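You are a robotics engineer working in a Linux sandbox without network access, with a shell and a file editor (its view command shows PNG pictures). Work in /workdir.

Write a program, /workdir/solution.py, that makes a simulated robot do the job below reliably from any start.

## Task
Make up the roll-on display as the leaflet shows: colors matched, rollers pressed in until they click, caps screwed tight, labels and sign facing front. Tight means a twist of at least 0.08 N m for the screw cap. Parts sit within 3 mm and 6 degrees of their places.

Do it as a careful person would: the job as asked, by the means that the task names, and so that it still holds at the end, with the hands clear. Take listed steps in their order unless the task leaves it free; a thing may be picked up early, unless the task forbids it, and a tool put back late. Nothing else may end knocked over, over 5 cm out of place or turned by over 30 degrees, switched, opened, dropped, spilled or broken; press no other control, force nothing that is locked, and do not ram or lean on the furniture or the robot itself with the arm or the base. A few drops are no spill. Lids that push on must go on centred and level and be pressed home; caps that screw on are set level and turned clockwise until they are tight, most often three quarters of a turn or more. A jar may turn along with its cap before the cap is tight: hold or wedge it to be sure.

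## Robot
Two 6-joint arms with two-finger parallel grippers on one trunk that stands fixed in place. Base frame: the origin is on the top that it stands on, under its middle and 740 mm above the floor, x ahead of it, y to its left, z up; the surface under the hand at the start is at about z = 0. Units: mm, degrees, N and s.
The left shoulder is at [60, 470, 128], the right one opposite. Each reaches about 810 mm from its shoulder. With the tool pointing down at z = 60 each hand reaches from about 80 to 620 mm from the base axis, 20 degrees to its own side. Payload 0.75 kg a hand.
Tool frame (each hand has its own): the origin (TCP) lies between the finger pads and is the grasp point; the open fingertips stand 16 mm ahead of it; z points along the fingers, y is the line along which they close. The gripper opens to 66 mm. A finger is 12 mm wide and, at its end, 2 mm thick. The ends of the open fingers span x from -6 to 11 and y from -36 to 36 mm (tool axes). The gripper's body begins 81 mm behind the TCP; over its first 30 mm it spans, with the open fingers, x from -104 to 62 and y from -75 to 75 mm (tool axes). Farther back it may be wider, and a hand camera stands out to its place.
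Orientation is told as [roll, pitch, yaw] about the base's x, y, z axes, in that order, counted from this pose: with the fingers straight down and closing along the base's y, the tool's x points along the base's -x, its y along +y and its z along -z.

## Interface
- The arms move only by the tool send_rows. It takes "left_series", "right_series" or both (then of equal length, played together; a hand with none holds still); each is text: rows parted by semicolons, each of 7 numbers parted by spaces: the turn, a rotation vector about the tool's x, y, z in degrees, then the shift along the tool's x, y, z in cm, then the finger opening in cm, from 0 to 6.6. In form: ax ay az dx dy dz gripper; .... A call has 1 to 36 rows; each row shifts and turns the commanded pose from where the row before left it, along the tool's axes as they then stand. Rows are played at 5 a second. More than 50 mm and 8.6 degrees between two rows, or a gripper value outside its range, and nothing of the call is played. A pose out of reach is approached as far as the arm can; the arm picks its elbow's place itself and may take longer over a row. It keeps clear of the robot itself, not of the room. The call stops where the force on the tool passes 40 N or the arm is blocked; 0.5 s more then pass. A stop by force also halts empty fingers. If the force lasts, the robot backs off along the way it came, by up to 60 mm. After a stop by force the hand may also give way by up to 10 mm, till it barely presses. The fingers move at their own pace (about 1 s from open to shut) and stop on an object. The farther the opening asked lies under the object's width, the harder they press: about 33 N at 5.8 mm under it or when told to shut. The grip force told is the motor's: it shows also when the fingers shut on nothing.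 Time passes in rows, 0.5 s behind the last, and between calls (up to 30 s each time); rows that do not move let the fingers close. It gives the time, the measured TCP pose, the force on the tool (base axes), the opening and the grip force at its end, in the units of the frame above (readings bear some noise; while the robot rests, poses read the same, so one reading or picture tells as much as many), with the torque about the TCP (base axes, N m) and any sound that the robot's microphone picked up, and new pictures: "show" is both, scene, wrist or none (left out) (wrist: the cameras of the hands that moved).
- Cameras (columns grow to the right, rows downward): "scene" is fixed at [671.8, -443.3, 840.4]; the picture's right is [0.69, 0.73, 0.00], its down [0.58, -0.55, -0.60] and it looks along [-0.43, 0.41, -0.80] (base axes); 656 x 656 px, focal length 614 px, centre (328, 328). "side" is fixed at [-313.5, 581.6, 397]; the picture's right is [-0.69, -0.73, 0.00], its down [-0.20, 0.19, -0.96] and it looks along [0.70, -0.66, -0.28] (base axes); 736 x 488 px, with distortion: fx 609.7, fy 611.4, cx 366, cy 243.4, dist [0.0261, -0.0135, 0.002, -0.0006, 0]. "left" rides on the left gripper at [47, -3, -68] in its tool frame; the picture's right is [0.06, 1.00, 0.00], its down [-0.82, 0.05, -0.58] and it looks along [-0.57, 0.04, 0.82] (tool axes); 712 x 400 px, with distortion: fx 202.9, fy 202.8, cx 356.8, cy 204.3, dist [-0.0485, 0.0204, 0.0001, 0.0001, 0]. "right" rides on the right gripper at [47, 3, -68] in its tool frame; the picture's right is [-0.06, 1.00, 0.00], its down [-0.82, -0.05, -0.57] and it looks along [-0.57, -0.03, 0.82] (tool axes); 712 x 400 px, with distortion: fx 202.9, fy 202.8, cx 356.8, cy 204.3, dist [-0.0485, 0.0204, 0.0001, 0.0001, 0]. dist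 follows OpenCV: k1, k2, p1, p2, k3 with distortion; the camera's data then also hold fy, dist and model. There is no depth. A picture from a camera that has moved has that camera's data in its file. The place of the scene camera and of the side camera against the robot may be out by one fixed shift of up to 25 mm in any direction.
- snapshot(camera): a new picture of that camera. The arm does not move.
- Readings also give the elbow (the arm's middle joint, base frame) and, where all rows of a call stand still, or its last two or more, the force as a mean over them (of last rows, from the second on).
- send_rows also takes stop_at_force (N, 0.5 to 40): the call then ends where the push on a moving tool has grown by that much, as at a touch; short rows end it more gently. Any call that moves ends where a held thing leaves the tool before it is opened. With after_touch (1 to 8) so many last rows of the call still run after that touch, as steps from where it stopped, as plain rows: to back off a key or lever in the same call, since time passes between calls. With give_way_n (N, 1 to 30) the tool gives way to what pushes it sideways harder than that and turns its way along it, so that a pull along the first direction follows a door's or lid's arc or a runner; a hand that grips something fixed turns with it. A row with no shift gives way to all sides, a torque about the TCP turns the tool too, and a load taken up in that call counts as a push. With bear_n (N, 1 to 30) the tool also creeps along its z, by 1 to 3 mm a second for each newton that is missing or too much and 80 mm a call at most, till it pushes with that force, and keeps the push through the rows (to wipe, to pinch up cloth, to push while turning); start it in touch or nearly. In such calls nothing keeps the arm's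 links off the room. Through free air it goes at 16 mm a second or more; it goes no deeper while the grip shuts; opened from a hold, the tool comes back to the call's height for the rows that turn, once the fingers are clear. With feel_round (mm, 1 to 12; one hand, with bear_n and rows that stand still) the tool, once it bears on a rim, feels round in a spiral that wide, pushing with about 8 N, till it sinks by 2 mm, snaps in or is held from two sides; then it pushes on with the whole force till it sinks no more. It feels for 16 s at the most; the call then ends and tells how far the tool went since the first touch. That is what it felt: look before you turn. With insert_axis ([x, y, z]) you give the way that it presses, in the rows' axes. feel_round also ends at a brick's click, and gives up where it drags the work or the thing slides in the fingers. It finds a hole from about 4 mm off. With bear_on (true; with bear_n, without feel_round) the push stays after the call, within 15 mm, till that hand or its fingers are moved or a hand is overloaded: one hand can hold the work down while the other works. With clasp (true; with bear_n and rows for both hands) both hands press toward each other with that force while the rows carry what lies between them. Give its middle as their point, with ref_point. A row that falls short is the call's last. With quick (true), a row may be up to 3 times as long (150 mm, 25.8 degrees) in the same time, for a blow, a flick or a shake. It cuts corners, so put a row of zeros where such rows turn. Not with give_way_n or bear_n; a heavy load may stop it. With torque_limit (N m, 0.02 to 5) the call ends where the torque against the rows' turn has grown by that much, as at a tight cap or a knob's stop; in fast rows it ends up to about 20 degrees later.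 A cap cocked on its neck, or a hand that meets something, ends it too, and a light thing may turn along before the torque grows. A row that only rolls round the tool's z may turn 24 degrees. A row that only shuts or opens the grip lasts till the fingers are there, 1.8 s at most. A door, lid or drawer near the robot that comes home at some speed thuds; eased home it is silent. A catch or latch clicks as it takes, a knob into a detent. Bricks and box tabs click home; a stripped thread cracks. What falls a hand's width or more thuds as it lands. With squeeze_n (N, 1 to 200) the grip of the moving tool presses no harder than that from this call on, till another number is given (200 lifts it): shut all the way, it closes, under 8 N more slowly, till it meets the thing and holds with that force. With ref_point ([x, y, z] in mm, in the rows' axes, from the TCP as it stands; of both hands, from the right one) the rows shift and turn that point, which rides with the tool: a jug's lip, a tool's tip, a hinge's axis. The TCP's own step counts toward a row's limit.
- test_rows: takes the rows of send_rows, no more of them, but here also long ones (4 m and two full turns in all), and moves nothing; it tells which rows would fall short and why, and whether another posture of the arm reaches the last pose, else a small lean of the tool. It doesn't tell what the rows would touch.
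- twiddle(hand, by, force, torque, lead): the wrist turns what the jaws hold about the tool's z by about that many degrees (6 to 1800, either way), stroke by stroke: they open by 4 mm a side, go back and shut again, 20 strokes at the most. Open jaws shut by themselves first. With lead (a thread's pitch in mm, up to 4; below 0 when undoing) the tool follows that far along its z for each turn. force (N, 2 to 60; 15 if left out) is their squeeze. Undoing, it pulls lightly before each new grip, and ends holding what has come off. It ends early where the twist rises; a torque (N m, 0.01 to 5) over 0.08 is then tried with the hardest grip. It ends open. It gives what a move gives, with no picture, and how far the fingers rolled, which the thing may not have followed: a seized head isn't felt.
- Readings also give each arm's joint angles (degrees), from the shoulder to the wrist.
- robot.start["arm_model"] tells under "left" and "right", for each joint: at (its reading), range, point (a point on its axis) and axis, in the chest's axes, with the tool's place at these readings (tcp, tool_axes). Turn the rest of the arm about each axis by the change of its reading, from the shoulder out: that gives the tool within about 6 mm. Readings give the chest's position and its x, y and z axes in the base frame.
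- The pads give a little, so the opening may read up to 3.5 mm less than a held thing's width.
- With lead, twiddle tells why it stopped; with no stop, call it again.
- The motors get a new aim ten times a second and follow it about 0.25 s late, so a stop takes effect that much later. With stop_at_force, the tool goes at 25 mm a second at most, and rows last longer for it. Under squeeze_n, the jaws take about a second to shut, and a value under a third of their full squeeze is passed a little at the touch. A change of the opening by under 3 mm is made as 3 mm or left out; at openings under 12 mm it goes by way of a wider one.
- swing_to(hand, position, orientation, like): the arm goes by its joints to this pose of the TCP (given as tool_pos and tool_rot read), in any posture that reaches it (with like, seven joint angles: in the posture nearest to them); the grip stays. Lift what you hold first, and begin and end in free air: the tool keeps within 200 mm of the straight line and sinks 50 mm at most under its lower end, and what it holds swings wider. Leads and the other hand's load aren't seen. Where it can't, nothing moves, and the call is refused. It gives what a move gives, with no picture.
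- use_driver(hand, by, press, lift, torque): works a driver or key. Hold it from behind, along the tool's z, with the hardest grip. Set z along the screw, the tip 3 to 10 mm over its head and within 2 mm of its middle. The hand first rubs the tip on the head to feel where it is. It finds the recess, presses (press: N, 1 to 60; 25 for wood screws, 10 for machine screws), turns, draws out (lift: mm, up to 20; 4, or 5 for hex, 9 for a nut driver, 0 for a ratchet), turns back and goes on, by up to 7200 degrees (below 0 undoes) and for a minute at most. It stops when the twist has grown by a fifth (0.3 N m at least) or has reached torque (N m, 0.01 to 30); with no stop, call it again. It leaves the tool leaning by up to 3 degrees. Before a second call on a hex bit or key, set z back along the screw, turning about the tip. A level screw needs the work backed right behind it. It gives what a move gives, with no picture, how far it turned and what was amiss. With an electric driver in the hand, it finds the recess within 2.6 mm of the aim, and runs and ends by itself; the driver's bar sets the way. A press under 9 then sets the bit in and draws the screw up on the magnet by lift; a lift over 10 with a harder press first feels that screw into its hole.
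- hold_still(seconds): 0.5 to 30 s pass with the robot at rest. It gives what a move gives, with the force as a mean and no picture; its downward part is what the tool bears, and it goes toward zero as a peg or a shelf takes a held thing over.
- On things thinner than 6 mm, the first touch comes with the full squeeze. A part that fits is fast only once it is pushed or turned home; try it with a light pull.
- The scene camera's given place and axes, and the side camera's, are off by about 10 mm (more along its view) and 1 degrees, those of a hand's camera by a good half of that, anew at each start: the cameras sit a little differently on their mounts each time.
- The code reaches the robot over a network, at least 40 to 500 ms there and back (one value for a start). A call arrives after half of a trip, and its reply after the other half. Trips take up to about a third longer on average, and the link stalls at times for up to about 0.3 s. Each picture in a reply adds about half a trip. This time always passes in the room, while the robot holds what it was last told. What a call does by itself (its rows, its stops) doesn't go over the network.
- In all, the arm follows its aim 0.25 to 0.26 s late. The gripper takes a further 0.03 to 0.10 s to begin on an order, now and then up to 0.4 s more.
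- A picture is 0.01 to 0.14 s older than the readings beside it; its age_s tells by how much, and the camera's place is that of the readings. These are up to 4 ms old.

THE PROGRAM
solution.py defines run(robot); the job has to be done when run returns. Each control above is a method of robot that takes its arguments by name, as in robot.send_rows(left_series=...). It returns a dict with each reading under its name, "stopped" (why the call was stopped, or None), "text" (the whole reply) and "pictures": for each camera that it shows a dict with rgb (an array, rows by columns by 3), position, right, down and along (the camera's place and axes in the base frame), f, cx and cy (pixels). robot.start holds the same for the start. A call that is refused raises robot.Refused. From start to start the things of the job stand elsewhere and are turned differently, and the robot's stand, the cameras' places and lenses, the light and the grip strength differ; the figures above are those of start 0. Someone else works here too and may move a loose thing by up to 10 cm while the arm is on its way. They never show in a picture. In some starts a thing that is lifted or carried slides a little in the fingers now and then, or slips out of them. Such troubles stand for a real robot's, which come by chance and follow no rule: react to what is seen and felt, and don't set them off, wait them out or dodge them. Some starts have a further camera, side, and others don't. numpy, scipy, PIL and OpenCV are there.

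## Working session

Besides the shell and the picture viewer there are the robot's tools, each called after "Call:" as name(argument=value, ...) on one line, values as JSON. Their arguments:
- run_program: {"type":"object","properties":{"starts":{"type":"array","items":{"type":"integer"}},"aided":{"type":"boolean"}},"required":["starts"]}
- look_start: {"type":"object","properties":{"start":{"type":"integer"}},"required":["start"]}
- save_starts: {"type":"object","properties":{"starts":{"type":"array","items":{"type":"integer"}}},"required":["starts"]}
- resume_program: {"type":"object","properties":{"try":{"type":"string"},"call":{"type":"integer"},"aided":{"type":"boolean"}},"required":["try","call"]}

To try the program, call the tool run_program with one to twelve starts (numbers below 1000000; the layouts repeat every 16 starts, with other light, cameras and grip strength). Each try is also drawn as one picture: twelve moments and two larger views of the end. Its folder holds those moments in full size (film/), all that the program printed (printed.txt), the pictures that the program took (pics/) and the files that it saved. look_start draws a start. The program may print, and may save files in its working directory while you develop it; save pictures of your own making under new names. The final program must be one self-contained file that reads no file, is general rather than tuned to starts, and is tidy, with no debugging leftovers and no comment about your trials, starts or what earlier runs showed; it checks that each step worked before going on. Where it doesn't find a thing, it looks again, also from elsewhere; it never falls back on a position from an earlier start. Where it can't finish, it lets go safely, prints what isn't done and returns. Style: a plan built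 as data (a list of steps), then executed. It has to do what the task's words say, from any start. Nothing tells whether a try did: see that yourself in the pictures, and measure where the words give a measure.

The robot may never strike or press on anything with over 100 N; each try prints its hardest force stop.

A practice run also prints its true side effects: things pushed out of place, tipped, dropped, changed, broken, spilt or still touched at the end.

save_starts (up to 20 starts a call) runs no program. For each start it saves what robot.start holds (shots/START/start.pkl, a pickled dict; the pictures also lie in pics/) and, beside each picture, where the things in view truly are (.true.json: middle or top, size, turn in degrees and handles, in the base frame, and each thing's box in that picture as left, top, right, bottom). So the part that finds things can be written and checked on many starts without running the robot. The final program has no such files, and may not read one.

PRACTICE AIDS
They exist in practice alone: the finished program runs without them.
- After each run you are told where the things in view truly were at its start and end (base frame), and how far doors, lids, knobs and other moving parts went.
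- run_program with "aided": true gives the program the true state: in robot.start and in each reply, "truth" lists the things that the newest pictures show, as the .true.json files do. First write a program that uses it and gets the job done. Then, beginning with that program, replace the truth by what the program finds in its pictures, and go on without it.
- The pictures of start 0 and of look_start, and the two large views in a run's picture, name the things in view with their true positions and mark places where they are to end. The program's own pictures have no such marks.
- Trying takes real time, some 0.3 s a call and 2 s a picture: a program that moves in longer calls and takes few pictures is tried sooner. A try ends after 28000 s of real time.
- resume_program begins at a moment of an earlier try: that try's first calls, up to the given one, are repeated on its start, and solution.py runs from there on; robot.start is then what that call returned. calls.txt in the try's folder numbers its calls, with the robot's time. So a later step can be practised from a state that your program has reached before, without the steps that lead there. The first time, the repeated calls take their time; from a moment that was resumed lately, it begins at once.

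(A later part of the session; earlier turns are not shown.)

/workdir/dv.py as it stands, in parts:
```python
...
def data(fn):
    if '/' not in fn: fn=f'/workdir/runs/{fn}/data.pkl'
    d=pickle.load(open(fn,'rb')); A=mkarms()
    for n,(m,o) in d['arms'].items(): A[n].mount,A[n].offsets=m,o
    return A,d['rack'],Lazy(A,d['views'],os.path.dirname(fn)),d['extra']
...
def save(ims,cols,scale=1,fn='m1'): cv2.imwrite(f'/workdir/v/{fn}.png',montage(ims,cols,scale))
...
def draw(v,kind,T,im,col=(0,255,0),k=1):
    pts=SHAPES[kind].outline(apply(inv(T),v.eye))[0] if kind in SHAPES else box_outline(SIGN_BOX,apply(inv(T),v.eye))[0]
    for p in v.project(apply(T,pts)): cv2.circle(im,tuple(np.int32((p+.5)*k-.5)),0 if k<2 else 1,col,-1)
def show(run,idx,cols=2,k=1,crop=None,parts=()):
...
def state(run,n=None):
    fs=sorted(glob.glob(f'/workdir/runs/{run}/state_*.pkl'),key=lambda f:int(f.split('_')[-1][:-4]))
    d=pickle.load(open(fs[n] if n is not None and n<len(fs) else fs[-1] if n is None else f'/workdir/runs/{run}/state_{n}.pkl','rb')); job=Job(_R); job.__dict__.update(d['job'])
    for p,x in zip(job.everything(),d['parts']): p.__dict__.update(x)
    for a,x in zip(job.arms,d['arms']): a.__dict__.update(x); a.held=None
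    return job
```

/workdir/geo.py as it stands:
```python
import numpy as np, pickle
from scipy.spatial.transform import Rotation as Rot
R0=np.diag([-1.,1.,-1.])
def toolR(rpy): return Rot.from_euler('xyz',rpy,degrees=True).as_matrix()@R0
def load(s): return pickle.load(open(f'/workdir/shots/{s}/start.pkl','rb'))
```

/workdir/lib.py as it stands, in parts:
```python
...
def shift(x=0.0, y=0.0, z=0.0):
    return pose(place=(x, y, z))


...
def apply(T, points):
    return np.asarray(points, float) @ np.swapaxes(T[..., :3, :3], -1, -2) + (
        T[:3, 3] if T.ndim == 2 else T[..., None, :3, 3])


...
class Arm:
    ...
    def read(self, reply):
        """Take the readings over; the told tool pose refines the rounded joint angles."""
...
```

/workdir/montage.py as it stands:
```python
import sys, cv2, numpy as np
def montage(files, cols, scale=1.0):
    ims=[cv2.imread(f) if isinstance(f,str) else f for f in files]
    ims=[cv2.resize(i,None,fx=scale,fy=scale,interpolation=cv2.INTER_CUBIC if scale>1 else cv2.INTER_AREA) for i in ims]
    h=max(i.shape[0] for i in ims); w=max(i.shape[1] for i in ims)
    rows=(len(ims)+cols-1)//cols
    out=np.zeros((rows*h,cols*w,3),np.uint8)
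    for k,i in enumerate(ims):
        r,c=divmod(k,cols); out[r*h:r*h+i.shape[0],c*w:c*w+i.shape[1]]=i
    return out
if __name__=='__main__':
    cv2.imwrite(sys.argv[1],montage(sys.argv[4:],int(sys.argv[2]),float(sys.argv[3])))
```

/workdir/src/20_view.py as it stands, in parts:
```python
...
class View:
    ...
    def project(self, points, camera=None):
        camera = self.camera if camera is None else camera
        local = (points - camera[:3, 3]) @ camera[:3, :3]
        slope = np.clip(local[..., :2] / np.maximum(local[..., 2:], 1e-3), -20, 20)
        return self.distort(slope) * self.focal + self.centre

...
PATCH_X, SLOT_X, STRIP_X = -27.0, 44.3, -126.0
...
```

```bash
cd /workdir; sed -n 200,366p src/60_scene.py; sed -n 252,290p src/70_handling.py
```

```text
        for arm in arms or self.arms:
            tools = pose(place=eyes) @ turns @ pose(place=-arm.mount[:3, 3])
            q = arm.ik(tools)
            good = free & ~np.isnan(q).any(1)
            gaps = arm_clearance(arm, q[good], OPEN, self.obstacles(arm if arms else None))
            costs = (wish(towards[good]) + (distance[good] / 150) ** 1.5 + 2.5 * repeats[good] + .4 * posture_cost(q[good]) + .12 * norm(q[good] - arm.q)
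                     + np.maximum(125 - tools[good, 2, 3], 0) / 30 + np.where(gaps < 15, np.inf, 12 / np.maximum(gaps, 1)))
            options += [(cost, arm, joints) for cost, joints in zip(costs, q[good]) if np.isfinite(cost)]
        for _, arm, q in sorted(options, key=lambda option: option[0])[:8]:
            self.make_room(arm)
            self.last_eyes.append((arm.fk(q) @ arm.mount)[:3, 3])
            try:
                arm.grip = OPEN if arm_clearance(arm, arm.q, OPEN, self.obstacles(arm)) > 3 else arm.grip
                self.travel(arm, q)
                return self.look(arm)
            except NoWay:
                continue
        raise NoWay('there is no place to look from')

    def survey(self, arm, stations, look):
        self.make_room(arm)
        views = []
        for x, y, tilt, opening in stations:
            if self.try_to_go(arm, tool_pose((x, y * arm.side, 235), 0, tilt * DEG)):
                arm.grip = opening if not self.calibrated else OPEN
                arm.fingers(arm.grip)
                views.append(look(arm))
        return views

    # ------------------------------------------------------------------------ finding

    def find_fixtures(self, views):
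        for view in views:
            view.update()
            self.prepare(view)
        self.leaflet = find_leaflet(views, self.rack)
        self.find_sign(views)

    def find_sign(self, views):
        def free(points):
            off_rack = (np.abs(apply(inv(self.rack), points)[..., :2] - (10, 0)) > (55, 185)).any(-1)
            return off_rack & (points[..., 0] > 200) & (points[..., 0] < 600)

        self.holder = find_holder(views, free)
        if self.holder is not None:
            self.sign.pose, self.sign.missed = self.holder @ shift(z=SIGN_FOOT), False

    def set_up(self):
        """Calibrate both arms at the rack, and find the fixtures and the parts."""
        def sight(new):
            views.extend(new)
            for view in new:
                view.update()
                rough = spot_rack(view)
                exact = rough and camera_from_rack(view, rough[1], (8, 4, 2.5, 2))
                if exact:
                    sightings.append((view, *exact))
                    self.rack = rough[0] if self.rack is None else self.rack

        views, sightings, finger_views = [], [], []
        for stations in (SURVEY, SECOND_SURVEY):
            for arm in self.arms:
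                new = self.survey(arm, stations, Arm.look)
                finger_views += new if stations is SURVEY else []
                fit_mount(arm, [view for view in finger_views if view.arm is arm])
                sight(new)
            if sightings:
                self.rack = calibrate(self.arms, self.rack, sightings, finger_views)
                self.find_fixtures(views)
                if self.holder is not None and self.leaflet is not None:
                    break
        if not sightings:
            raise Trouble('the rack is not to be seen')
        for arm in self.arms[::-1]:
            self.make_room(arm)
            for x, y, z, *angles in RACK_VIEWS:
                yaw, tilt, roll = np.multiply(angles, (arm.side, 1, arm.side)) * DEG
                place = (self.rack[0, 3] + x, y * arm.side + min(self.rack[1, 3], 0) * (arm.side < 0) / 2, z)
                if self.try_to_go(arm, tool_pose(place, yaw, tilt, roll)):
                    sight([arm.look()])
        if min(sum(view.arm is arm for view, *_ in sightings) for arm in self.arms) < 4:
            raise Trouble('the rack was seen too seldom to calibrate the arms')
        self.rack = calibrate(self.arms, self.rack, sightings, finger_views)
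        self.find_fixtures(views)
        self.calibrated = True
        note('cal', [sum(view.arm is arm for view, *_ in sightings) for arm in self.arms], self.rack[:2, 3], [a.offsets / DEG for a in self.arms]) #D
        self.find_parts(views, list(self.parts.values()))
        self.find_missed()

    def may_lie(self, part, place):
        """Whether a place is on the table and not taken by a known thing of the part's color."""
        known = [other.middle for other in self.lying_about()
                 if other is not part and other.color == part.color and not other.missed]
        at_leaflet = self.leaflet is not None and (apply(inv(self.leaflet), place)[0] > 0
                                                   and abs(apply(inv(self.leaflet), place)[1]) < LEAFLET_HALF)
        return (-60 < place[0] < 680 and abs(place[1]) < 610 and not at_leaflet
                and all(norm((place - other)[:2]) > 19 for other in known))

    def search_seat(self, views, part):
        """Scores and poses of a plug or cap if it sat loosely on its bottle, level or askew."""
        if part.kind not in SEATS or not self.parts['bottle', part.color].seated:
            return []
        kind, color, found = 'head' if part.kind == 'plug' else part.kind, part.color, []
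        pivot = self.parts['bottle', color].pose @ shift(z=NECK.height)
        near = best_views(views, kind, color, self.seat(part) @ shift(z=2), 3)
        for axis in [0 * X, *Turned.ring(6)] if near else []:
            askew = norm(axis)
            T = pivot @ spin(axis, 18 * DEG) @ inv(pivot) @ self.seat(part) @ shift(z=2.5 + 3 * askew)
            T, count = fit_part(near, kind, color, T, IN_RACK * ([60, 60, 1, .7, .7, 2] if askew else 1), pivot)
            if count > 15:
                found.append((agreement(views, kind, color, T) - .05 * askew, T))
        return sorted(found, key=lambda f: -f[0])

    def find_parts(self, views, wanted, least=.45):
        """Look for parts in views; those of one color can't share a place."""
        def apart(choice):
            places = [middle_of(part.kind, T)[:2] for part, (_, T) in zip(group, choice) if T is not None]
            return all(norm(a - b) > 19 for a, b in itertools.combinations(places, 2))

        for known, view in itertools.product(self.lying_about(), views):
            if known.kind in SHAPES and not known.seated and known not in wanted:
                view.hide(corners(known.blocks()[:1], 1.5), known.color)
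        for color in range(6):
            group = [part for part in wanted if part.color == color]
            options = [search_part(views, part.kind, color, self.ground, lambda place: self.may_lie(part, place))
                       + self.search_seat(views, part) + [(least, None)] for part in group]
            best = max(filter(apart, itertools.product(*options)), key=lambda choice: sum(c[0] for c in choice))
            for part, (score, T) in zip(group, best):
                if T is not None:
                    part.pose, part.missed, part.views = T, False, best_views(views, part.kind, color, T, 6)
                note('find', part.name, round(score, 2), None if T is None else (part.middle, is_lying(T))) #D

    def find_missed(self):
        """Look for the parts whose places are unknown: near the last place, then everywhere."""
        def missed():
            return [part for part in self.parts.values() if part.missed]

        views = []
        for part in missed():
            if part.pose is not None and part.missed:
                place = np.r_[part.middle[:2], 110 if abs(apply(inv(self.rack), part.middle)[0]) < 45 else 35]
                for direction in (X, -X):
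                    with contextlib.suppress(NoWay):
                        views.append(self.look_at(place, lambda d: 3 * angle_between(d, Z + .3 * direction), [part],
                                                  distances=(295 - place[2], 345 - place[2])))
                if views:
                    self.find_parts(views, missed(), .55)
        for stations, arm in itertools.product((SECOND_SURVEY, SURVEY), self.arms):
            if missed():
                views += self.survey(arm, stations, self.look)
                self.find_parts(views, missed(), .5)
        for y in (-130, 0, 130) * bool(missed()):
            with contextlib.suppress(NoWay):
                views.append(self.look_at(apply(self.rack, (25, y, RACK_TOP)), lambda d: 6 * angle_between(d, Z + X / 4),
                                          self.everything(), distances=(190, 230)))
        if missed():
            self.find_parts(views, missed(), .5)
        for part in missed():
            part.pose, part.missed = None, False


def posture_cost(q):
    """Grows toward the joints' limits and toward a straight wrist or elbow."""
    room = np.minimum(q - JOINT_LOW, JOINT_HIGH - q) / DEG
    return ((np.maximum(1 - room / 12, 0) ** 2).sum(-1) + 3 * np.maximum(1 - np.abs(q[..., 4]) / (25 * DEG), 0) ** 2
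            + 3 * np.maximum(1 - (q[..., 2] - JOINT_LOW[2]) / (22 * DEG), 0) ** 2
            + .15 * np.abs(q[..., 3]) + .04 * q[..., 5] ** 2)

    # ------------------------------------------------------------------------ picking

    def widest_opening(self, arm, part, T, width):
        q = arm.ik(pose(place=np.outer((0, HOVER / 3, HOVER), Z)) @ T, arm.q)
        q, things = q[~np.isnan(q).any(1)], self.obstacles(arm, [part])[1:]
        extras = np.array([20, 16, 12, 9, 6.5, 5, 4])
        gaps = [arm_clearance(arm, q, width + extra, things).min(initial=6) for extra in extras]
        return width + extras[np.minimum(gaps, extras / 2).argmax()]

    def check_heading(self, part, view, T):
        """See from close by that a lying part points the way that its grip was planned for."""
        kind, color, planned = part.kind, part.color, part.pose
        if agreement([view], kind, color, T) < .72:
            score, other = self.search_near([view], part)
            T = other if score > agreement([view], kind, color, T) + .1 else T
        evidence = self.weigh_ends(part, [(view, T)])
        note('  hover end', round(evidence, 1)) #D
        if evidence < -1.3 or angle_between(T[:3, 2], planned[:3, 2]) > 14 * DEG:
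            part.pose, part.views = T, [view]
            raise Trouble(f'the {part.name} lies otherwise than it seemed to')

    def close_in(self, arm, part, source, grip, width, hover=HOVER):
        """Bring the open fingers round a part, looking at it on the way down; gives its pose."""
        self.make_room(arm)
        self.travel(arm, self.reach(arm, arm.leaned(shift(z=hover) @ source @ grip, 12), arm.ik(source @ grip)))
        arm.fingers(width and self.widest_opening(arm, part, source @ grip, width))
        for height in (hover, 20):
            arm.settle(arm.leaned(shift(z=height) @ source @ grip, 12), 1.5, 2.5)
            view = self.look(arm)
            seen = self.refit(view, part, source, CLOSE_UP)
            if seen is None or norm(seen[:3, 3] - source[:3, 3]) > 12:
                part.missed = True
                raise Trouble(f'the {part.name} has left its place')
            if any(other.missed and norm(other.middle - part.middle) < 260 for other in self.lying_about()):
                raise Trouble('something nearby has been moved')
            if height == hover and part.kind != 'sign' and is_lying(seen):
                self.check_heading(part, view, seen)
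            note('  hover', log6(seen @ inv(source))[:3] / DEG, seen[:3, 3] - source[:3, 3]) #D
```

```bash
cd /workdir; awk '/^=====/{buf=""} {buf=buf"\n"$0} END{print buf}' runs/033_start6/out.txt | tail -3; n=$(grep -n '^=====' runs/033_start6/out.txt | tail -1 | cut -d: -f1); sed -n "$n,\$p" runs/033_start6/out.txt | grep -v '  sink\|  rack' | cut -c1-200 | head -150
```

```text
   pic 382 call 1984
TROUBLE stand the sign in its slot | the sign is not to be found
END ['stand the sign in its slot']
===== screw on the juniper cap call 1192 wall 1375
   pic 206 call 1194
   pic 207 call 1196
sign [-0.2 -0.5  0.1 -1.   0.6 -0.5]
plan sign right direct 0.64 grip 1 tilts [10, 10] [396.3 -30.4   8. ]
   pic 208 call 1199
  hover [-0.1 -0.1 -0.1] [ 0.3 -0.  -0.1]
   pic 209 call 1201
  hover [ 0.2 -0.  -0. ] [-0.1  0.4 -0.1]
  at [ 0.  -0.1 -0.1] [-0.2  0.9 -0.1] 136.57181020297855
  shut 4.9 29.1
   ! 1207 send_rows {'stopped in row 1 (right hand)': 'the held thing left the tool; the commanded pose is now the measured one'} stopped in row 1 (right hand): the held thing left the tool; the comma
   pic 210 call 1207
TROUBLE stand the sign in its slot | the sign slipped out of the fingers
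   pic 211 call 1211
   pic 212 call 1213
sign None
   pic 213 call 1215
   pic 214 call 1218
sign None
   pic 215 call 1222
   pic 216 call 1225
   pic 217 call 1228
   pic 218 call 1231
   pic 219 call 1234
   pic 220 call 1237
   pic 221 call 1240
   pic 222 call 1243
   pic 223 call 1246
   pic 224 call 1249
   pic 225 call 1252
   pic 226 call 1255
   pic 227 call 1258
   pic 228 call 1262
   pic 229 call 1265
   pic 230 call 1268
   pic 231 call 1271
   pic 232 call 1274
   pic 233 call 1277
   pic 234 call 1280
   pic 235 call 1283
   pic 236 call 1286
   pic 237 call 1289
   pic 238 call 1292
   pic 239 call 1294
   pic 240 call 1296
sign [-0.   0.1  0.3 -1.9 -2.1  1.4]
plan sign right direct 0.65 grip 1 tilts [10, 10] [396.3 -30.4   8. ]
   pic 241 call 1307
  hover [ 0.1 -0.1 -0.5] [ 0.1  0.2 -0.7]
   pic 242 call 1309
  hover [ 0.2 -0.1 -0.1] [0.5 0.7 0.1]
  at [0. 0. 0.] [ 0.7  0.2 -1.1] 135.7675481188577
  shut 4.9 29.0
   pic 243 call 1317
  in hand [0. 0. 0.] [0. 0. 0.] 4.9
   pic 244 call 1319
  in hand [0. 0. 0.] [-0.  0. -0.] 4.9
   pic 245 call 1329
   pic 246 call 1331
watch sign [167, 167, 162, 134, 110, 151, 149, 168, 98, 166, 141, 130, 153, 101, 72] [ 0.4 -0.2  0.3  2.3  0.2  0.3] 0.7
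  MISSED the hole sign
   pic 247 call 1344
  in hand [ 0.  0. -0.] [0.  1.2 0. ] 4.9
   pic 248 call 1346
   pic 249 call 1348
watch sign [145, 149, 149, 142, 149, 152, 146, 151, 140, 143, 99, 99, 104, 80, 88] [-0.2  0.1 -0.4  0.7 -3.6  0.4] 0.6
  MISSED the hole sign
   pic 250 call 1354
  in hand [ 0. -0.  0.] [-0.  1. -0.] 4.9
   pic 251 call 1356
   pic 252 call 1358
watch sign [78, 87, 103, 87, 93, 83, 76, 91, 70, 95, 83, 61, 93, 65, 87] [ 6.3  0.9 -0.3 -2.5 12.9 -0. ] 0.0
TROUBLE stand the sign in its slot | the sign is not seen at the slot
   pic 253 call 1362
  in hand [-0. -0.  0.] [0. 0. 0.] 4.9
  touch 20.0 [ 1.1 -2.8 21.7] [1.4 0.  1.3]
  touch 17.5 [ 0.2 -2.6 15.2] [0.7 0.1 1.6]
  touch 15.0 [-0.5 -2.5 13. ] [-1.2  0.3  0. ]
  touch 12.5 [ 0.5 -2.1 11. ] [4.5 1.2 0.2]
  touch 10.0 [-0.4 -1.7  8.2] [-0.8 -0.3 -0.2]
  touch 7.5 [-0.6 -1.6  8.2] [0.8 0.3 0.9]
  touch 5.0 [ 0.2 -1.9  3.4] [ 1.4 -0.3  0.8]
  touch 2.5 [ 0.4 -1.5  2.9] [2.9 1.9 1.2]
  touch 0.0 [ 0.2 -1.7  1.1] [1.8 1.  1. ]
  touch -2.5 [ 3.5 -2.   0. ] [ 2.9 -2.8 13.4]
   pic 254 call 1388
   pic 255 call 1390
sign [-0.   0.1 -0.  -0.6  1.4  0.2]
plan sign right direct 0.64 grip 1 tilts [10, 10] [396.3 -30.4   8. ]
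   pic 256 call 1393
  hover [-0.1 -0.1 -0.1] [ 0.1 -0.  -0.6]
   pic 257 call 1395
  hover [ 0.1  0.1 -0.1] [-0.3 -0.2  0.1]
  at [0.1 0.2 0. ] [-0.4 -0.8 -0.1] 136.57965400611238
  shut 4.9 28.8
   pic 258 call 1401
  in hand [-0.  0.  0.] [0. 0. 0.] 4.9
   pic 259 call 1403
  in hand [0. 0. 0.] [0. 0. 0.] 4.9
   pic 260 call 1413
   pic 261 call 1415
watch sign [172, 159, 171, 148, 174, 155, 156, 169, 154, 171, 142, 107, 153, 103, 106] [ 0.2 -0.3  0.2  3.  -1.   0.4] 0.6
  MISSED the hole sign
   pic 262 call 1428
  in hand [ 0.  0. -0.] [0.  1.7 0. ] 4.9
   pic 263 call 1430
   pic 264 call 1432
watch sign [151, 142, 138, 137, 148, 147, 140, 147, 138, 148, 103, 120, 107, 144, 74] [-0.4  0.3 -0.  -0.4 -2.4 -1.4] 0.6
  MISSED the hole sign
   pic 265 call 1440
  in hand [ 0. -0.  0.] [0.  0.3 0. ] 4.9
   pic 266 call 1442
   pic 267 call 1444
watch sign [84, 80, 117, 85, 118, 76, 69, 127, 78, 125, 77, 64, 103, 60, 90] [ 0.8 -0.4 -0.1 -1.   9.9  0.3] 0.0
TROUBLE stand the sign in its slot | the sign is not seen at the slot
   pic 268 call 1448
  in hand [ 0. -0. -0.] [0. 0. 0.] 4.9
  touch 20.0 [ 1.  -2.7 20. ] [2.2 0.9 0.3]
  touch 17.5 [-0.3 -2.6 14.8] [-0.1  0.3  0.4]
  touch 15.0 [-0.5 -2.5 14.3] [2.3 1.3 0.8]
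  touch 12.5 [-0.7 -2.1 12.9] [3.1 1.8 0. ]
  touch 10.0 [-0.7 -1.9  8.3] [0.8 0.3 2.1]
  touch 7.5 [-1.1 -1.3  6. ] [-2.3 -0.9 -0.9]
  touch 5.0 [-0.6 -1.2  4.8] [2.3 0.9 1.1]
  touch 2.5 [-0.9 -1.   1.7] [ 1.4  0.5 -0.1]
  touch 0.0 [-0.8 -1.3 -0.7] [-0.1 -0.1  3.6]
  touch -2.5 [-0.1 -1.2 -0.9] [ 0.7 -0.1  6. ]
  touch -5.0 [ 1.8 -0.4 -1.1] [ 2.1 -1.5 15.2]
   pic 269 call 1475
   pic 270 call 1477
sign [-0.  -2.8  0.  -1.2  2.6  0.5]
plan sign right direct 0.78 grip 1 tilts [10, 10] [396.3 -30.4   8. ]
   pic 271 call 1480
  hover [-0.1 -0.1 -0.3] [ 0.5  0.1 -0.5]
   pic 272 call 1482
  hover [0.1 0.  0.1] [-0.2  0.8  0.1]
  at [-0.   0.1 -0.1] [-0.6 -0.5  0.3] 136.90730844709566
  shut 4.9 29.1
   pic 273 call 1487
  in hand [-0.  0. -0.] [0. 0. 0.] 4.9
   pic 274 call 1489
  in hand [-0. -0.  0.] [ 0. -0.  0.] 4.9
   pic 275 call 1499
   pic 276 call 1501
watch sign [145, 139, 144, 142, 89, 125, 116, 139, 68, 106, 125, 123, 126, 80, 72] [ 0.2 -0.1  0.4  1.1 -0.8  0.6] 0.6
  MISSED the hole sign
   pic 277 call 1514
  in hand [-0. -0. -0.] [-0.   0.3  0. ] 4.9
   pic 278 call 1516
```

```bash
cd /workdir; cat > t8.py <<'E'
from dv import *
import sys
show(sys.argv[1],eval(sys.argv[2]),2,1.2)
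E
timeout 100 python3 t8.py 033_start6 "[244,245,246,248,249,251]"; grep -A45 'pic 246 call' runs/033_start6/out.txt | cut -c1-150
```

```text
   pic 246 call 1331
  rack 11 [ 0.8 -0.  -0.1]
watch sign [167, 167, 162, 134, 110, 151, 149, 168, 98, 166, 141, 130, 153, 101, 72] [ 0.4 -0.2  0.3  2.3  0.2  0.3] 0.7
  sink 22.0 [-0.   2.1 23.9] [ 2.2  2.2 -0.7]
  sink 18.8 [ 0.1  2.3 21.6] [6.4 5.5 1.5]
  sink 15.7 [ 0.3  3.  21.2] [5.  5.8 3.8]
  MISSED the hole sign
   pic 247 call 1344
  in hand [ 0.  0. -0.] [0.  1.2 0. ] 4.9
   pic 248 call 1346
  rack 7 [-0.8  0.3 -0.2]
   pic 249 call 1348
  rack 8 [0.1 0.  0.3]
watch sign [145, 149, 149, 142, 149, 152, 146, 151, 140, 143, 99, 99, 104, 80, 88] [-0.2  0.1 -0.4  0.7 -3.6  0.4] 0.6
  sink 22.0 [ 1.1  3.4 24.3] [5.3 4.4 0. ]
  sink 18.8 [ 1.2  3.4 21.4] [5.2 6.4 1.7]
  sink 15.7 [ 1.3  3.5 21.3] [4.6 2.7 6.5]
  MISSED the hole sign
   pic 250 call 1354
  in hand [ 0. -0.  0.] [-0.  1. -0.] 4.9
   pic 251 call 1356
  rack 12 [ 0.8  0.  -0.5]
   pic 252 call 1358
  rack 19 [ 2.  -0.7 -0. ]
watch sign [78, 87, 103, 87, 93, 83, 76, 91, 70, 95, 83, 61, 93, 65, 87] [ 6.3  0.9 -0.3 -2.5 12.9 -0. ] 0.0
TROUBLE stand the sign in its slot | the sign is not seen at the slot
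   pic 253 call 1362
  in hand [-0. -0.  0.] [0. 0. 0.] 4.9
  touch 20.0 [ 1.1 -2.8 21.7] [1.4 0.  1.3]
  touch 17.5 [ 0.2 -2.6 15.2] [0.7 0.1 1.6]
  touch 15.0 [-0.5 -2.5 13. ] [-1.2  0.3  0. ]
  touch 12.5 [ 0.5 -2.1 11. ] [4.5 1.2 0.2]
  touch 10.0 [-0.4 -1.7  8.2] [-0.8 -0.3 -0.2]
  touch 7.5 [-0.6 -1.6  8.2] [0.8 0.3 0.9]
  touch 5.0 [ 0.2 -1.9  3.4] [ 1.4 -0.3  0.8]
  touch 2.5 [ 0.4 -1.5  2.9] [2.9 1.9 1.2]
  touch 0.0 [ 0.2 -1.7  1.1] [1.8 1.  1. ]
  touch -2.5 [ 3.5 -2.   0. ] [ 2.9 -2.8 13.4]
   pic 254 call 1388
   pic 255 call 1390
sign [-0.   0.1 -0.  -0.6  1.4  0.2]
plan sign right direct 0.64 grip 1 tilts [10, 10] [396.3 -30.4   8. ]
   pic 256 call 1393
  hover [-0.1 -0.1 -0.1] [ 0.1 -0.  -0.6]
   pic 257 call 1395
  hover [ 0.1  0.1 -0.1] [-0.3 -0.2  0.1]
```

View /workdir/v/m1.png

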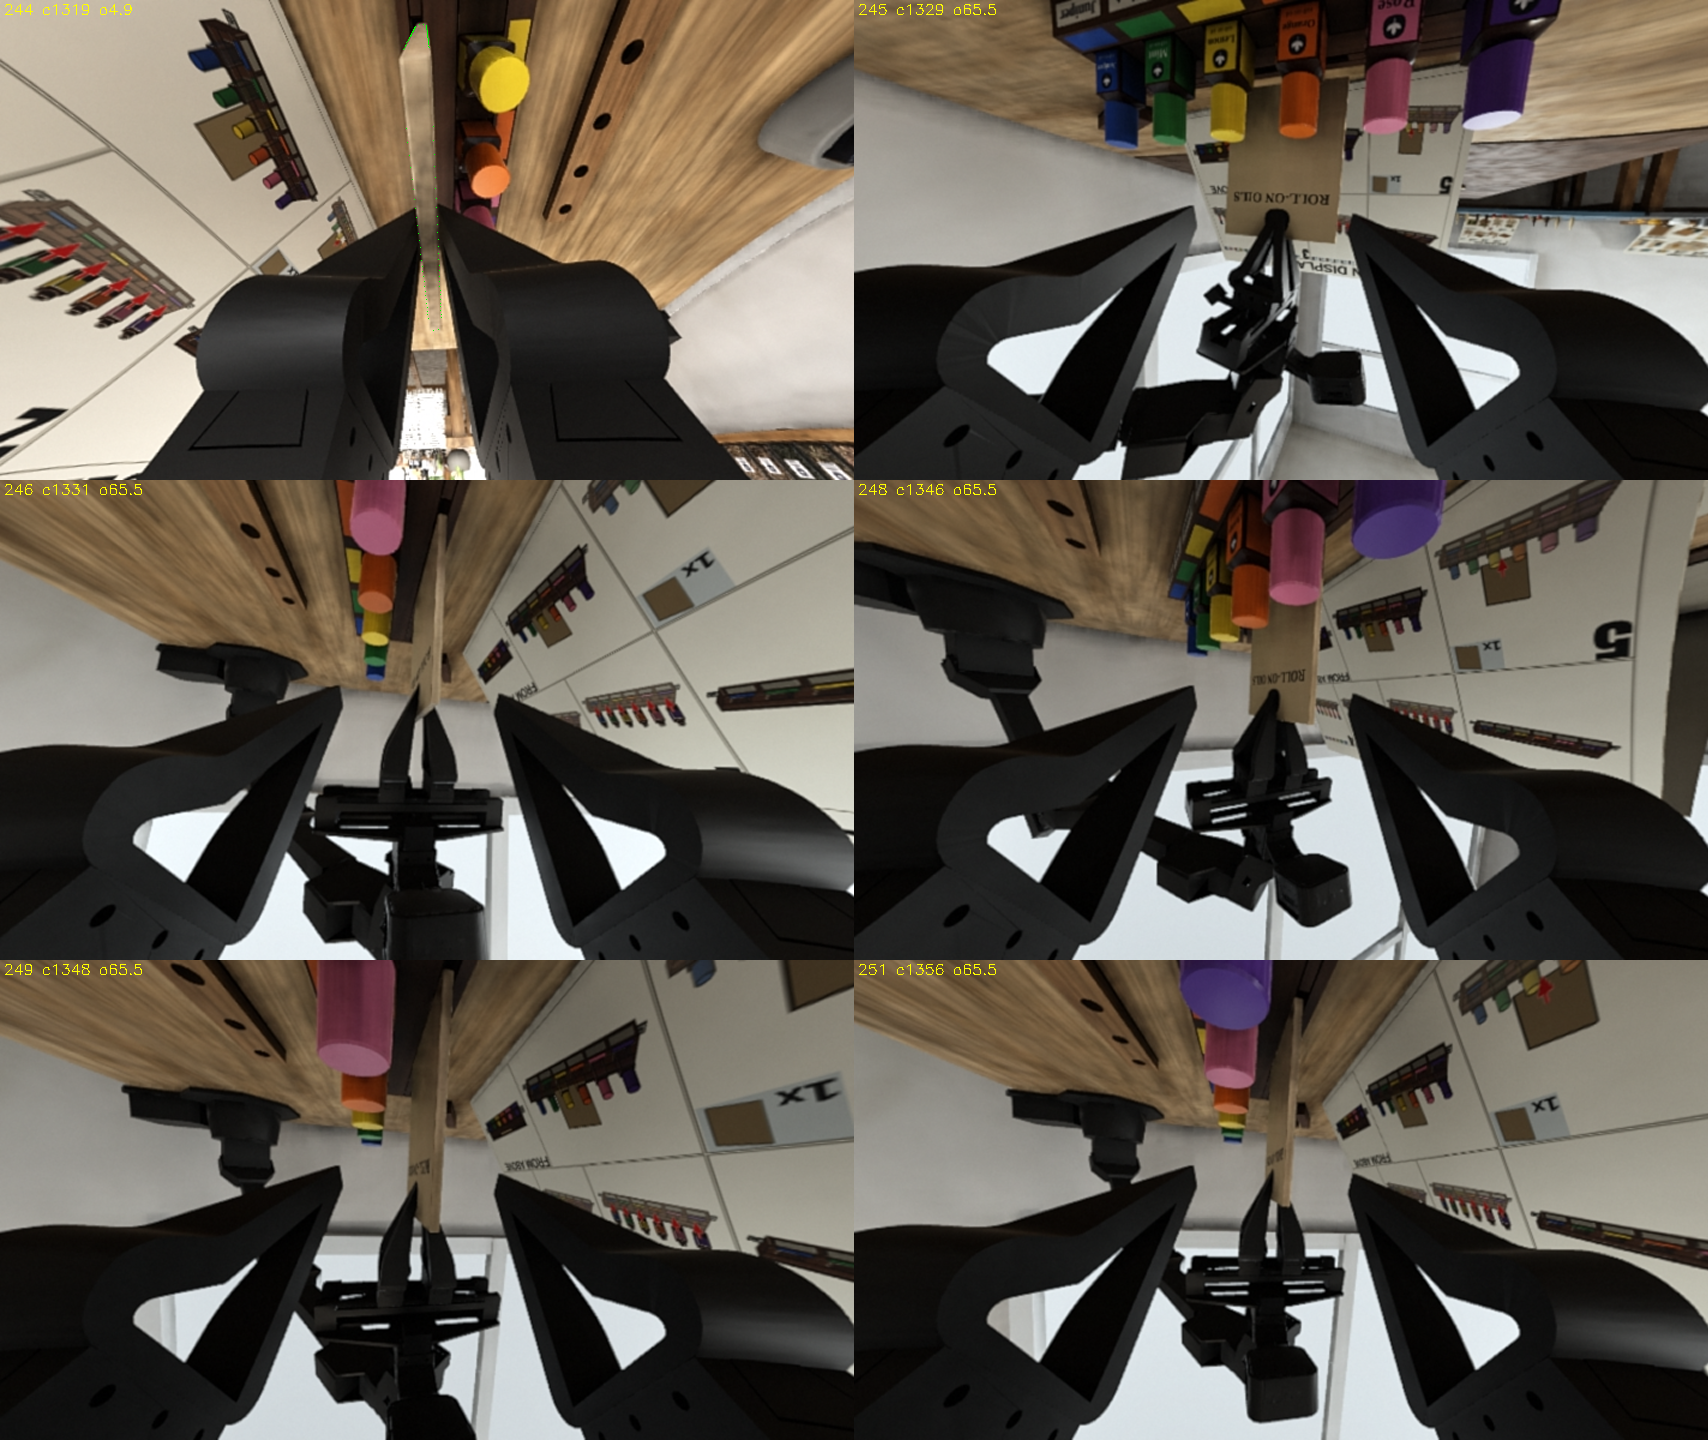

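```bash
cd /workdir; grep -n "SLOT\|RACK_\|POCKET" src/20_view.py | head -30; sed -n '/^def edge_points/,/^def camera_from_rack/p' src/20_view.py; grep -h -B1 "TRUE sign" runs/*/out.txt | cut -c1-200 | tail -30; ls runs | sed 's/_start.*//' | uniq -c | tail -40 | tr '\n' ' '; ls exp; df -h /workdir | tail -1
```

```text
177:RACK_TOP, RACK_FRONT, RACK_BACK, RACK_HALF = 30.0, -36.3, 58.0, 176.0
178:POCKET_Y = (2.5 - np.arange(6)) * 58.0
179:PATCH_X, SLOT_X, STRIP_X = -27.0, 44.3, -126.0
180:POCKET_FLOOR, POCKET_HALF, STRIP_TOP = 8.0, 16.0, 12.0
181:FLOORS = (0.0, POCKET_FLOOR, STRIP_TOP, RACK_TOP)
195:    for i, y in enumerate(POCKET_Y):
196:        rectangle(np.array([PATCH_X, y, RACK_TOP]), 7 * X, 22 * Y, (8, 4), i, Z)
197:        rectangle(np.array([0, y, RACK_TOP]), 17.1 * X, 17.1 * Y, (4, 4), HOLE)
198:        rectangle(np.array([RACK_FRONT, y, 15.75]), 7.95 * Z, 24 * Y, (4, 2), NAME, -X)
199:    rectangle(np.array([SLOT_X, 0, RACK_TOP]), 4.4 * X, 57.1 * Y, (10, 2), HOLE)
200:    for z, side in ((RACK_TOP, -1), (0, 1)):
201:        for x, out in ((RACK_BACK, X), (RACK_FRONT, -X)):
202:            edges.append(((x, -RACK_HALF, z), (x, RACK_HALF, z), 30, out, BODY, side * out))
203:        for s, (a, b, n) in itertools.product((1, -1), ((RACK_FRONT, -20, 3), (20, RACK_BACK, 6))):
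204:            edges.append(((a, s * RACK_HALF, z), (b, s * RACK_HALF, z), n, s * Y, BODY, side * s * Y))
208:RACK_EDGES = rack_edges()
230:    points, along, outward, kind, facing = RACK_EDGES
257:            points = view.on_plane(np.argwhere(labels == k)[:, ::-1], RACK_TOP)
268:    model = np.array([[PATCH_X, POCKET_Y[k], RACK_TOP] for k, _ in row])
269:    seen = np.array([[*c, RACK_TOP] for _, c in row])
def edge_points(edges):
    """Points along straight edges (start, end, count, more fields): places, directions, fields."""
    rows = [(np.add(a, np.subtract(b, a) * (.1 + .8 * (k + .5) / n)), unit(np.subtract(b, a)), *rest)
            for a, b, n, *rest in edges for k in range(n)]
    return [np.array(column) for column in zip(*rows)]


# ---------------------------------------------------------------------------- calibration

# The rack's frame: on the table under the middle of the row of pockets, x to the rear.
RACK_TOP, RACK_FRONT, RACK_BACK, RACK_HALF = 30.0, -36.3, 58.0, 176.0
POCKET_Y = (2.5 - np.arange(6)) * 58.0
PATCH_X, SLOT_X, STRIP_X = -27.0, 44.3, -126.0
POCKET_FLOOR, POCKET_HALF, STRIP_TOP = 8.0, 16.0, 12.0
FLOORS = (0.0, POCKET_FLOOR, STRIP_TOP, RACK_TOP)
HOLE, NAME, BODY = 10, 11, 12


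def rack_edges():
    """Color patches, pockets, slot, name labels and body: edge, outward, kind, side it faces."""
    edges = []

    def rectangle(middle, a, b, counts, kind, facing=None):
        for (u, v), n in zip(((a, b), (b, a)), counts):
            for s in (1, -1):
                edges.append((middle + s * u - v, middle + s * u + v, n, s * unit(u), kind,
                              -s * unit(u) if facing is None else facing))

    for i, y in enumerate(POCKET_Y):
        rectangle(np.array([PATCH_X, y, RACK_TOP]), 7 * X, 22 * Y, (8, 4), i, Z)
        rectangle(np.array([0, y, RACK_TOP]), 17.1 * X, 17.1 * Y, (4, 4), HOLE)
        rectangle(np.array([RACK_FRONT, y, 15.75]), 7.95 * Z, 24 * Y, (4, 2), NAME, -X)
    rectangle(np.array([SLOT_X, 0, RACK_TOP]), 4.4 * X, 57.1 * Y, (10, 2), HOLE)
    for z, side in ((RACK_TOP, -1), (0, 1)):
        for x, out in ((RACK_BACK, X), (RACK_FRONT, -X)):
            edges.append(((x, -RACK_HALF, z), (x, RACK_HALF, z), 30, out, BODY, side * out))
        for s, (a, b, n) in itertools.product((1, -1), ((RACK_FRONT, -20, 3), (20, RACK_BACK, 6))):
            edges.append(((a, s * RACK_HALF, z), (b, s * RACK_HALF, z), n, s * Y, BODY, side * s * Y))
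    return edge_points(edges)


RACK_EDGES = rack_edges()


def finger_edges(opening):
    """The straight outline edges of both fingers, in the tool's frame."""
    lines = (((8.42, 2.28, 16), (15.58, 17.40, -19), 14, (1, .3, 1)),
             ((-2.2, 0.02, 15), (-24.8, 6.41, -48), 14, (0, -1, 0)),
             ((8, -.1, 16.64), (-1.3, -.1, 16.64), 5, (0, -1, 1)))
    return edge_points([(np.add(a, Y * opening / 2) * m, np.add(b, Y * opening / 2) * m, n, out * m)
                        for m in np.array([[1, 1, 1], [1, -1, 1]]) for a, b, n, out in lines])


def measure_fingers(view, reach):
    points, along, outward = finger_edges(view.opening)
    pixels, normals, _ = view.normals(points, along, outward, view.arm.mount)
    found, strength = view.find_edges(pixels, normals, reach, 1)
    inner, outer = view.colors_at(found - 2.5 * normals), view.colors_at(found + 2.5 * normals)
    good = (inner.max(1) < 85) & (np.ptp(inner, axis=1) < 25) & (outer.max(1) > 115) & (strength > 12)
    return points[good], found[good], normals[good]


def measure_rack(view, camera, reach):
    points, along, outward, kind, facing = RACK_EDGES
    pixels, normals, width = view.normals(points, along, outward, camera)
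    to_eye = camera[:3, 3] - points
    found, strength = view.find_edges(pixels, normals, reach, np.where((kind < 6) | (kind == NAME), -1, 1))
    inner, outer = view.colors_at(found - 2.5 * normals), view.colors_at(found + 2.5 * normals)

    def brown(c):
        return (c[:, 0] > c[:, 2] * 1.15 + 3) & (c[:, 0] > c[:, 1] * 1.12) & (c[:, 0] < 170)

    good = np.select(
        [kind == HOLE, kind == NAME, kind == BODY],
        [brown(outer) & (outer[:, 0] > 45) & (inner[:, 0] < .7 * outer[:, 0]),
         brown(outer) & (inner[:, 2] > np.maximum(60, .6 * inner[:, 0])) & (width > .5),
         brown(inner) & (outer[:, 0] > 1.3 * inner[:, 0]) & (outer[:, 0] > 1.2 * outer[:, 2])
         & (outer[:, 0] < 1.4 * outer[:, 1])],
        brown(outer) & (view.classes_at(found - 2.5 * normals) == kind))
    good &= (view.inside(pixels, 6) & (view.classes_at(found) != HIDDEN) & (dot(to_eye, facing) > 0) & (-to_eye @ camera[:3, 2] > 30)
             & (width > .35) & (strength > 3))
    return points[good], found[good], normals[good]


def spot_rack(view):
    """Rough rack pose and camera pose in the rack's frame, from the row of color patches."""
    patches = []
    for i in range(6):
        count, labels, stats, _ = cv2.connectedComponentsWithStats(np.uint8(view.classes == i))
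        for k in np.flatnonzero(stats[1:, 4] >= 25) + 1:
            points = view.on_plane(np.argwhere(labels == k)[:, ::-1], RACK_TOP)
            middle, sides, _ = cv2.minAreaRect(np.float32(points[:, :2]))
            if 34 < max(sides) < 56 and 8 < min(sides) < 22:
                patches.append((i, np.array(middle)))
    row = []
    for (i, a), (j, b) in itertools.combinations(patches, 2):
        step = (a - b) / max(j - i, 1)
        if j > i and abs(norm(step) / 58 - 1) < .2:
            row = max(row, [(k, c) for k, c in patches if norm(c - a + (k - i) * step) < 9], key=len)
    if len(row) < 3:
        return None
    model = np.array([[PATCH_X, POCKET_Y[k], RACK_TOP] for k, _ in row])
    seen = np.array([[*c, RACK_TOP] for _, c in row])
    rack = spin(Z, np.arctan2(seen[-1, 0] - seen[0, 0], seen[0, 1] - seen[-1, 1]))
    rack[:3, 3] = seen.mean(0) - apply(rack, model.mean(0))
    camera, pixels = inv(rack) @ view.camera, view.project(seen)
    change = solve(lambda v: np.r_[(view.project(model, camera @ exp6(v)) - pixels).ravel(),
                                   v[:3] / .04, v[3:] / 10], np.zeros(6), POSE_SCALE, 3)[0]
    return rack, camera @ exp6(change)


def camera_from_rack(view, camera, reaches):
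watch sign 194 [-0.4 -0.1 -0.1  0.8 -1.1  0.1] 0.6499999999999999
   TRUE sign est [396.3 -29.6 107.2] true [395.0, -32.0, 107.0] tilt 1 yaw -90.0
--
watch sign 158 [-0.1 -2.2 -0.7  3.5  0.3 -1.1] 0.8999999999999999
   TRUE sign est [396.6 -27.4  76.9] true [395.0, -30.0, 78.0] tilt 0 yaw -90.0
--
watch sign 214 [ 0.2 -0.3  0.2 -0.3  0.7  1.4] 0.6499999999999999
   TRUE sign est [444.8 -75.8 110.6] true [444.0, -78.0, 114.0] tilt 0 yaw -90.0
--
watch sign 167 [-0.  -0.7  0.2  1.3  0.8 -0.4] 0.95
   TRUE sign est [445.8 -76.5  77.6] true [445.0, -79.0, 78.0] tilt 0 yaw -90.0
      1 002       1 004       1 005       3 006       2 007       1 008       1 009       1 010       1 011       8 012       1 013       1 014       1 015       1 016       1 017       1 018       1 019       1 020       1 021       1 022       1 023       1 024       1 025       1 026       1 027       2 028       1 029       2 030       6 031       6 032      12 033 e1.py
e2.py
e3.py
e4.py
e5.py
g.py
head.py
probe.py
r2.py
res.py
/dev/vda        252G  9.9G   72G  13% /
```

```bash
cd /workdir; for d in runs/033_start* runs/032_start*; do echo "== $d"; sed -n '/^plan sign/,$p' $d/out.txt | grep 'watch sign\|MISSED\|TROUBLE\|sign off' | sed 's/\[[0-9, ]*\] //' | head -14 | cut -c1-90 | tr '\n' '|' | sed 's/watch sign/W/g; s/  MISSED the hole sign/MISS/g; s/  */ /g'; echo; done
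```

```text
== runs/033_start1
W [-0.7 0.1 0.1 -0.8 -0.5 -1.6] 0.65|W [ 0.1 -0.1 0.2 0.8 0.6 -2.7] 0.45|sign off [0.7 0.4 2.7]|
== runs/033_start10
W [ 0.2 -0.4 -0.2 0.2 -2.4 2.6] 0.7|MISS|W [ 0.7 0.2 0.2 0.3 4.1 -1.9] 0.6|MISS|W [ 0.2 -0. 0.1 -0.3 1.2 -0. ] 0.0|TROUBLE stand the sign in its slot | the sign is not seen at the slot|W [ 0.3 -0.2 -0.1 0.9 -2.9 -4.9] 0.7|MISS|W [-0.2 0.1 0.2 -1. 3.7 -1.5] 0.7|W [ 0.4 -0.1 -0.3 0.5 0.5 -2.4] 0.65|sign off [0.4 0.1 2.4]|
== runs/033_start11
W [-0.1 -0.4 -0.2 -1.1 0.6 2. ] 0.65|W [ 0.6 -0.8 4. 2.3 0.6 -3. ] 0.9|sign off [1. 0.5 3. ]|
== runs/033_start12
W [ 0.1 -1.5 0.2 2.5 -1.3 1.3] 0.7|W [ 0. -0.2 0. 0.6 0.1 -3. ] 0.5|sign off [0.2 0.1 3. ]|
== runs/033_start13
W [ 0.3 -0.8 0.6 2.9 -2.1 1.9] 0.6|MISS|W [-1.3 0.7 0.4 -0.8 -0.5 -1.8] 0.55|MISS|W [-1.7 -0.8 -0.5 3.1 -5.5 2. ] 0.5|MISS|W [-0.7 0.8 0.3 -0.8 -0.4 -2.4] 0.6|MISS|W [ 0.2 -0.5 -0.2 2.2 1. 3.7] 0.5|MISS|W [-0.6 0.2 0.1 0.5 -1.8 -3. ] 0.55|MISS|W [-0.1 0.3 -0.1 0.6 1.1 0.5] 0.5|MISS|
== runs/033_start14
W [-0.3 -0.1 -0. -1.4 0. 2.1] 0.65|W [-0.5 -3.5 0. 0.2 -1.1 -0.3] 1.0|sign off [5.8 0.1 0.5]|TROUBLE stand the sign in its slot | the sign does not stand upright in its slot|W [ 0.3 -0.2 -0.2 -0.7 -0.6 4.3] 0.65|W [-0.2 0.4 0. -0.7 -0.2 -1.1] 1.0|sign off [0. 0.2 1.1]|
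== runs/033_start15
W [-0.4 0.1 0.3 -0.8 -1.4 -2.4] 0.65|W [ 0.1 -0.4 -0.1 1.1 -0.8 -2.9] 0.5|sign off [0.5 0.9 2.9]|
== runs/033_start4
W [ 0.6 0.4 0.1 -0.4 2. 0.4] 0.6|MISS|W [-4.5 -0.7 0.7 3. -8.9 1.4] 0.55|W [ 0.2 -0.1 0.1 0.5 -0.5 0.8] 1.0|sign off [0.3 0.8 0.8]|
== runs/033_start5
W [-0.2 -0.7 0.8 2.5 0.5 6.1] 0.6|MISS|W [-0.9 1. -0.5 -3.7 1.3 -6.1] 0.6|W [ 0.5 0.1 0.4 1.6 -0.4 -1.1] 1.0|sign off [1.8 1.3 1.1]|
== runs/033_start6
TROUBLE stand the sign in its slot | the sign slipped out of the fingers|W [ 0.4 -0.2 0.3 2.3 0.2 0.3] 0.7|MISS|W [-0.2 0.1 -0.4 0.7 -3.6 0.4] 0.6|MISS|W [ 6.3 0.9 -0.3 -2.5 12.9 -0. ] 0.0|TROUBLE stand the sign in its slot | the sign is not seen at the slot|W [ 0.2 -0.3 0.2 3. -1. 0.4] 0.6|MISS|W [-0.4 0.3 -0. -0.4 -2.4 -1.4] 0.6|MISS|W [ 0.8 -0.4 -0.1 -1. 9.9 0.3] 0.0|TROUBLE stand the sign in its slot | the sign is not seen at the slot|W [ 0.2 -0.1 0.4 1.1 -0.8 0.6] 0.6|
== runs/033_start7
W [-0.2 -0.4 -0.2 1. 1.3 2.3] 0.7|W [-0. -0.3 0.1 0. -0.1 -2. ] 0.55|sign off [0.5 0.1 2. ]|
== runs/033_start9
W [ 0.3 0.2 -0.2 -0.4 -2.9 -0. ] 0.65|MISS|W [-0.6 -0.3 0.2 0.9 1.8 1.7] 0.6|W [-0.3 0.4 -0.2 -0.1 0.1 0.6] 1.0|sign off [0.5 0.7 0.6]|
== runs/032_start0
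W [ -2.4 0.1 -0.1 -0.5 -3.3 -17.3] 0.85|W [-0.3 0.2 -0.2 0.3 -1. -2.7] 0.5|sign off [0.5 0.5 2.7]|
== runs/032_start11
W [ 0.2 -1.3 -0.2 0.2 -1. 1. ] 0.65|W [-0.1 2. 0.6 -3.5 -1. -2.5] 0.8|sign off [0.1 0.8 2.5]|
== runs/032_start2
W [ 0.1 -1.1 0.1 1.8 -1.9 0.7] 0.65|MISS|W [-0.4 0.7 0.5 -1.1 2.3 -1.1] 0.7|W [ 0.2 -0.2 -0.2 1.7 -0.8 -3.2] 0.45|sign off [1.4 1.1 3.2]|
== runs/032_start3
W [ 0.1 -0.2 -0.1 1. 0.7 4.4] 0.7|W [ 0.2 0.1 -0. 0.7 0.6 -3.1] 0.5|sign off [0.9 0.2 3.1]|
== runs/032_start8
W [ 0.1 -0.7 -0.1 2.6 -2.6 1.8] 0.7|MISS|W [ 0.2 0.9 0.3 -2. 2.5 -2.7] 0.65|MISS|W [ 0.7 -0. -0. -0.1 2.2 0. ] 0.65|MISS|W [-3.8 -0.2 -0.2 1.8 -8.8 0. ] 0.6|MISS|W [-0.9 0.2 0.4 -1.6 -1.5 0.2] 0.6|W [ 0. -0.2 -0.4 0.7 0.2 -2.8] 0.6|sign off [0.4 0.1 2.8]|
== runs/032_start9
W [ 0.1 0. -0.8 0.5 -0.2 1.6] 0.65|W [-0.1 0.5 0.2 -0.3 0.3 -0.9] 1.0|sign off [0.6 0.4 0.9]|
```

```bash
cd /workdir; for s in 1 12 11; do sed -n '/^plan sign/,$p' runs/033_start$s/out.txt | grep 'pic\|watch\|rack' | cut -c1-100 | tr '\n' ' '; echo; done
cat > t8.py <<'E'
from dv import *
import sys,re
ims=[]
for run in sys.argv[1:]:
    A,rack,V,extra=data(run); txt=open(f'runs/{run}/out.txt').read(); n=int(re.findall(r'pic (\d+)',txt)[-1])
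    job=state(run); 
    for a in job.arms: A[a.name].mount,A[a.name].offsets=a.mount,a.offsets
    for i in (n-1,n):
        v=V[i]; k=3; T=job.rack@shift(SLOT_X,0,8)
        im=np.ascontiguousarray(cv2.resize(np.ascontiguousarray(v.rgb[...,::-1]),None,fx=k,fy=k,interpolation=cv2.INTER_CUBIC)); draw(v,'sign',T,im,k=k)
        c=v.project(apply(T,Z*70)[None])[0]; x0,y0=int(np.clip(c[0]-90,0,532)),int(np.clip(c[1]-100,0,200))
        ims.append(im[y0*k:(y0+200)*k,x0*k:(x0+180)*k].copy())
save(ims,3+(len(ims)>6))
E
timeout 100 python3 t8.py 033_start1 033_start12 033_start11
```

```text
   pic 196 call 1123    pic 197 call 1125    pic 198 call 1130    pic 199 call 1132    pic 200 call 1138   rack 32 [ 0.8 -1.7  0.2]    pic 201 call 1140   rack 8 [-1.3  1.1 -0.1] watch sign [150, 156, 145, 149, 140, 156, 164, 143, 152, 97, 101, 118, 113, 94, 95] [-0.7  0.1  0.1     pic 202 call 1157   rack 31 [0.2 0.1 0.3]    pic 203 call 1159   rack 12 [-0.2 -0.6 -0.4] watch sign [107, 107, 91, 76, 58] [ 0.1 -0.1  0.2  0.8  0.6 -2.7] 0.45 
   pic 215 call 1131    pic 216 call 1133    pic 217 call 1138    pic 218 call 1140    pic 219 call 1143   rack 17 [ 0.2  2.8 -0.7]    pic 220 call 1145   rack 13 [ 0.5 -1.6  0.2] watch sign [161, 157, 162, 123, 93, 168, 158, 130, 70, 73, 109, 121, 105, 54, 69] [ 0.1 -1.5  0.2  2    pic 221 call 1166   rack 21 [ 0.1  0.4 -0.3]    pic 222 call 1168   rack 8 [-0.1  0.  -0.2] watch sign [117, 72, 83, 57, 67] [ 0.  -0.2  0.   0.6  0.1 -3. ] 0.5 
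   pic 224 call 1231    pic 225 call 1233    pic 226 call 1238    pic 227 call 1240    pic 228 call 1243   rack 20 [ 0.1  0.3 -0.2]    pic 229 call 1246   rack 23 [-0.3 -0.5  0. ] watch sign [186, 186, 189, 127, 139, 184, 175, 180, 110, 108, 144, 134, 134, 111, 92] [-0.1 -0.4 -0.    pic 230 call 1272   rack 26 [-0.1 -0.2 -0.1]    pic 231 call 1274   rack 11 [-0.6  0.  -0.4] watch sign [123, 122, 89, 106, 88] [ 0.6 -0.8  4.   2.3  0.6 -3. ] 0.9 
```

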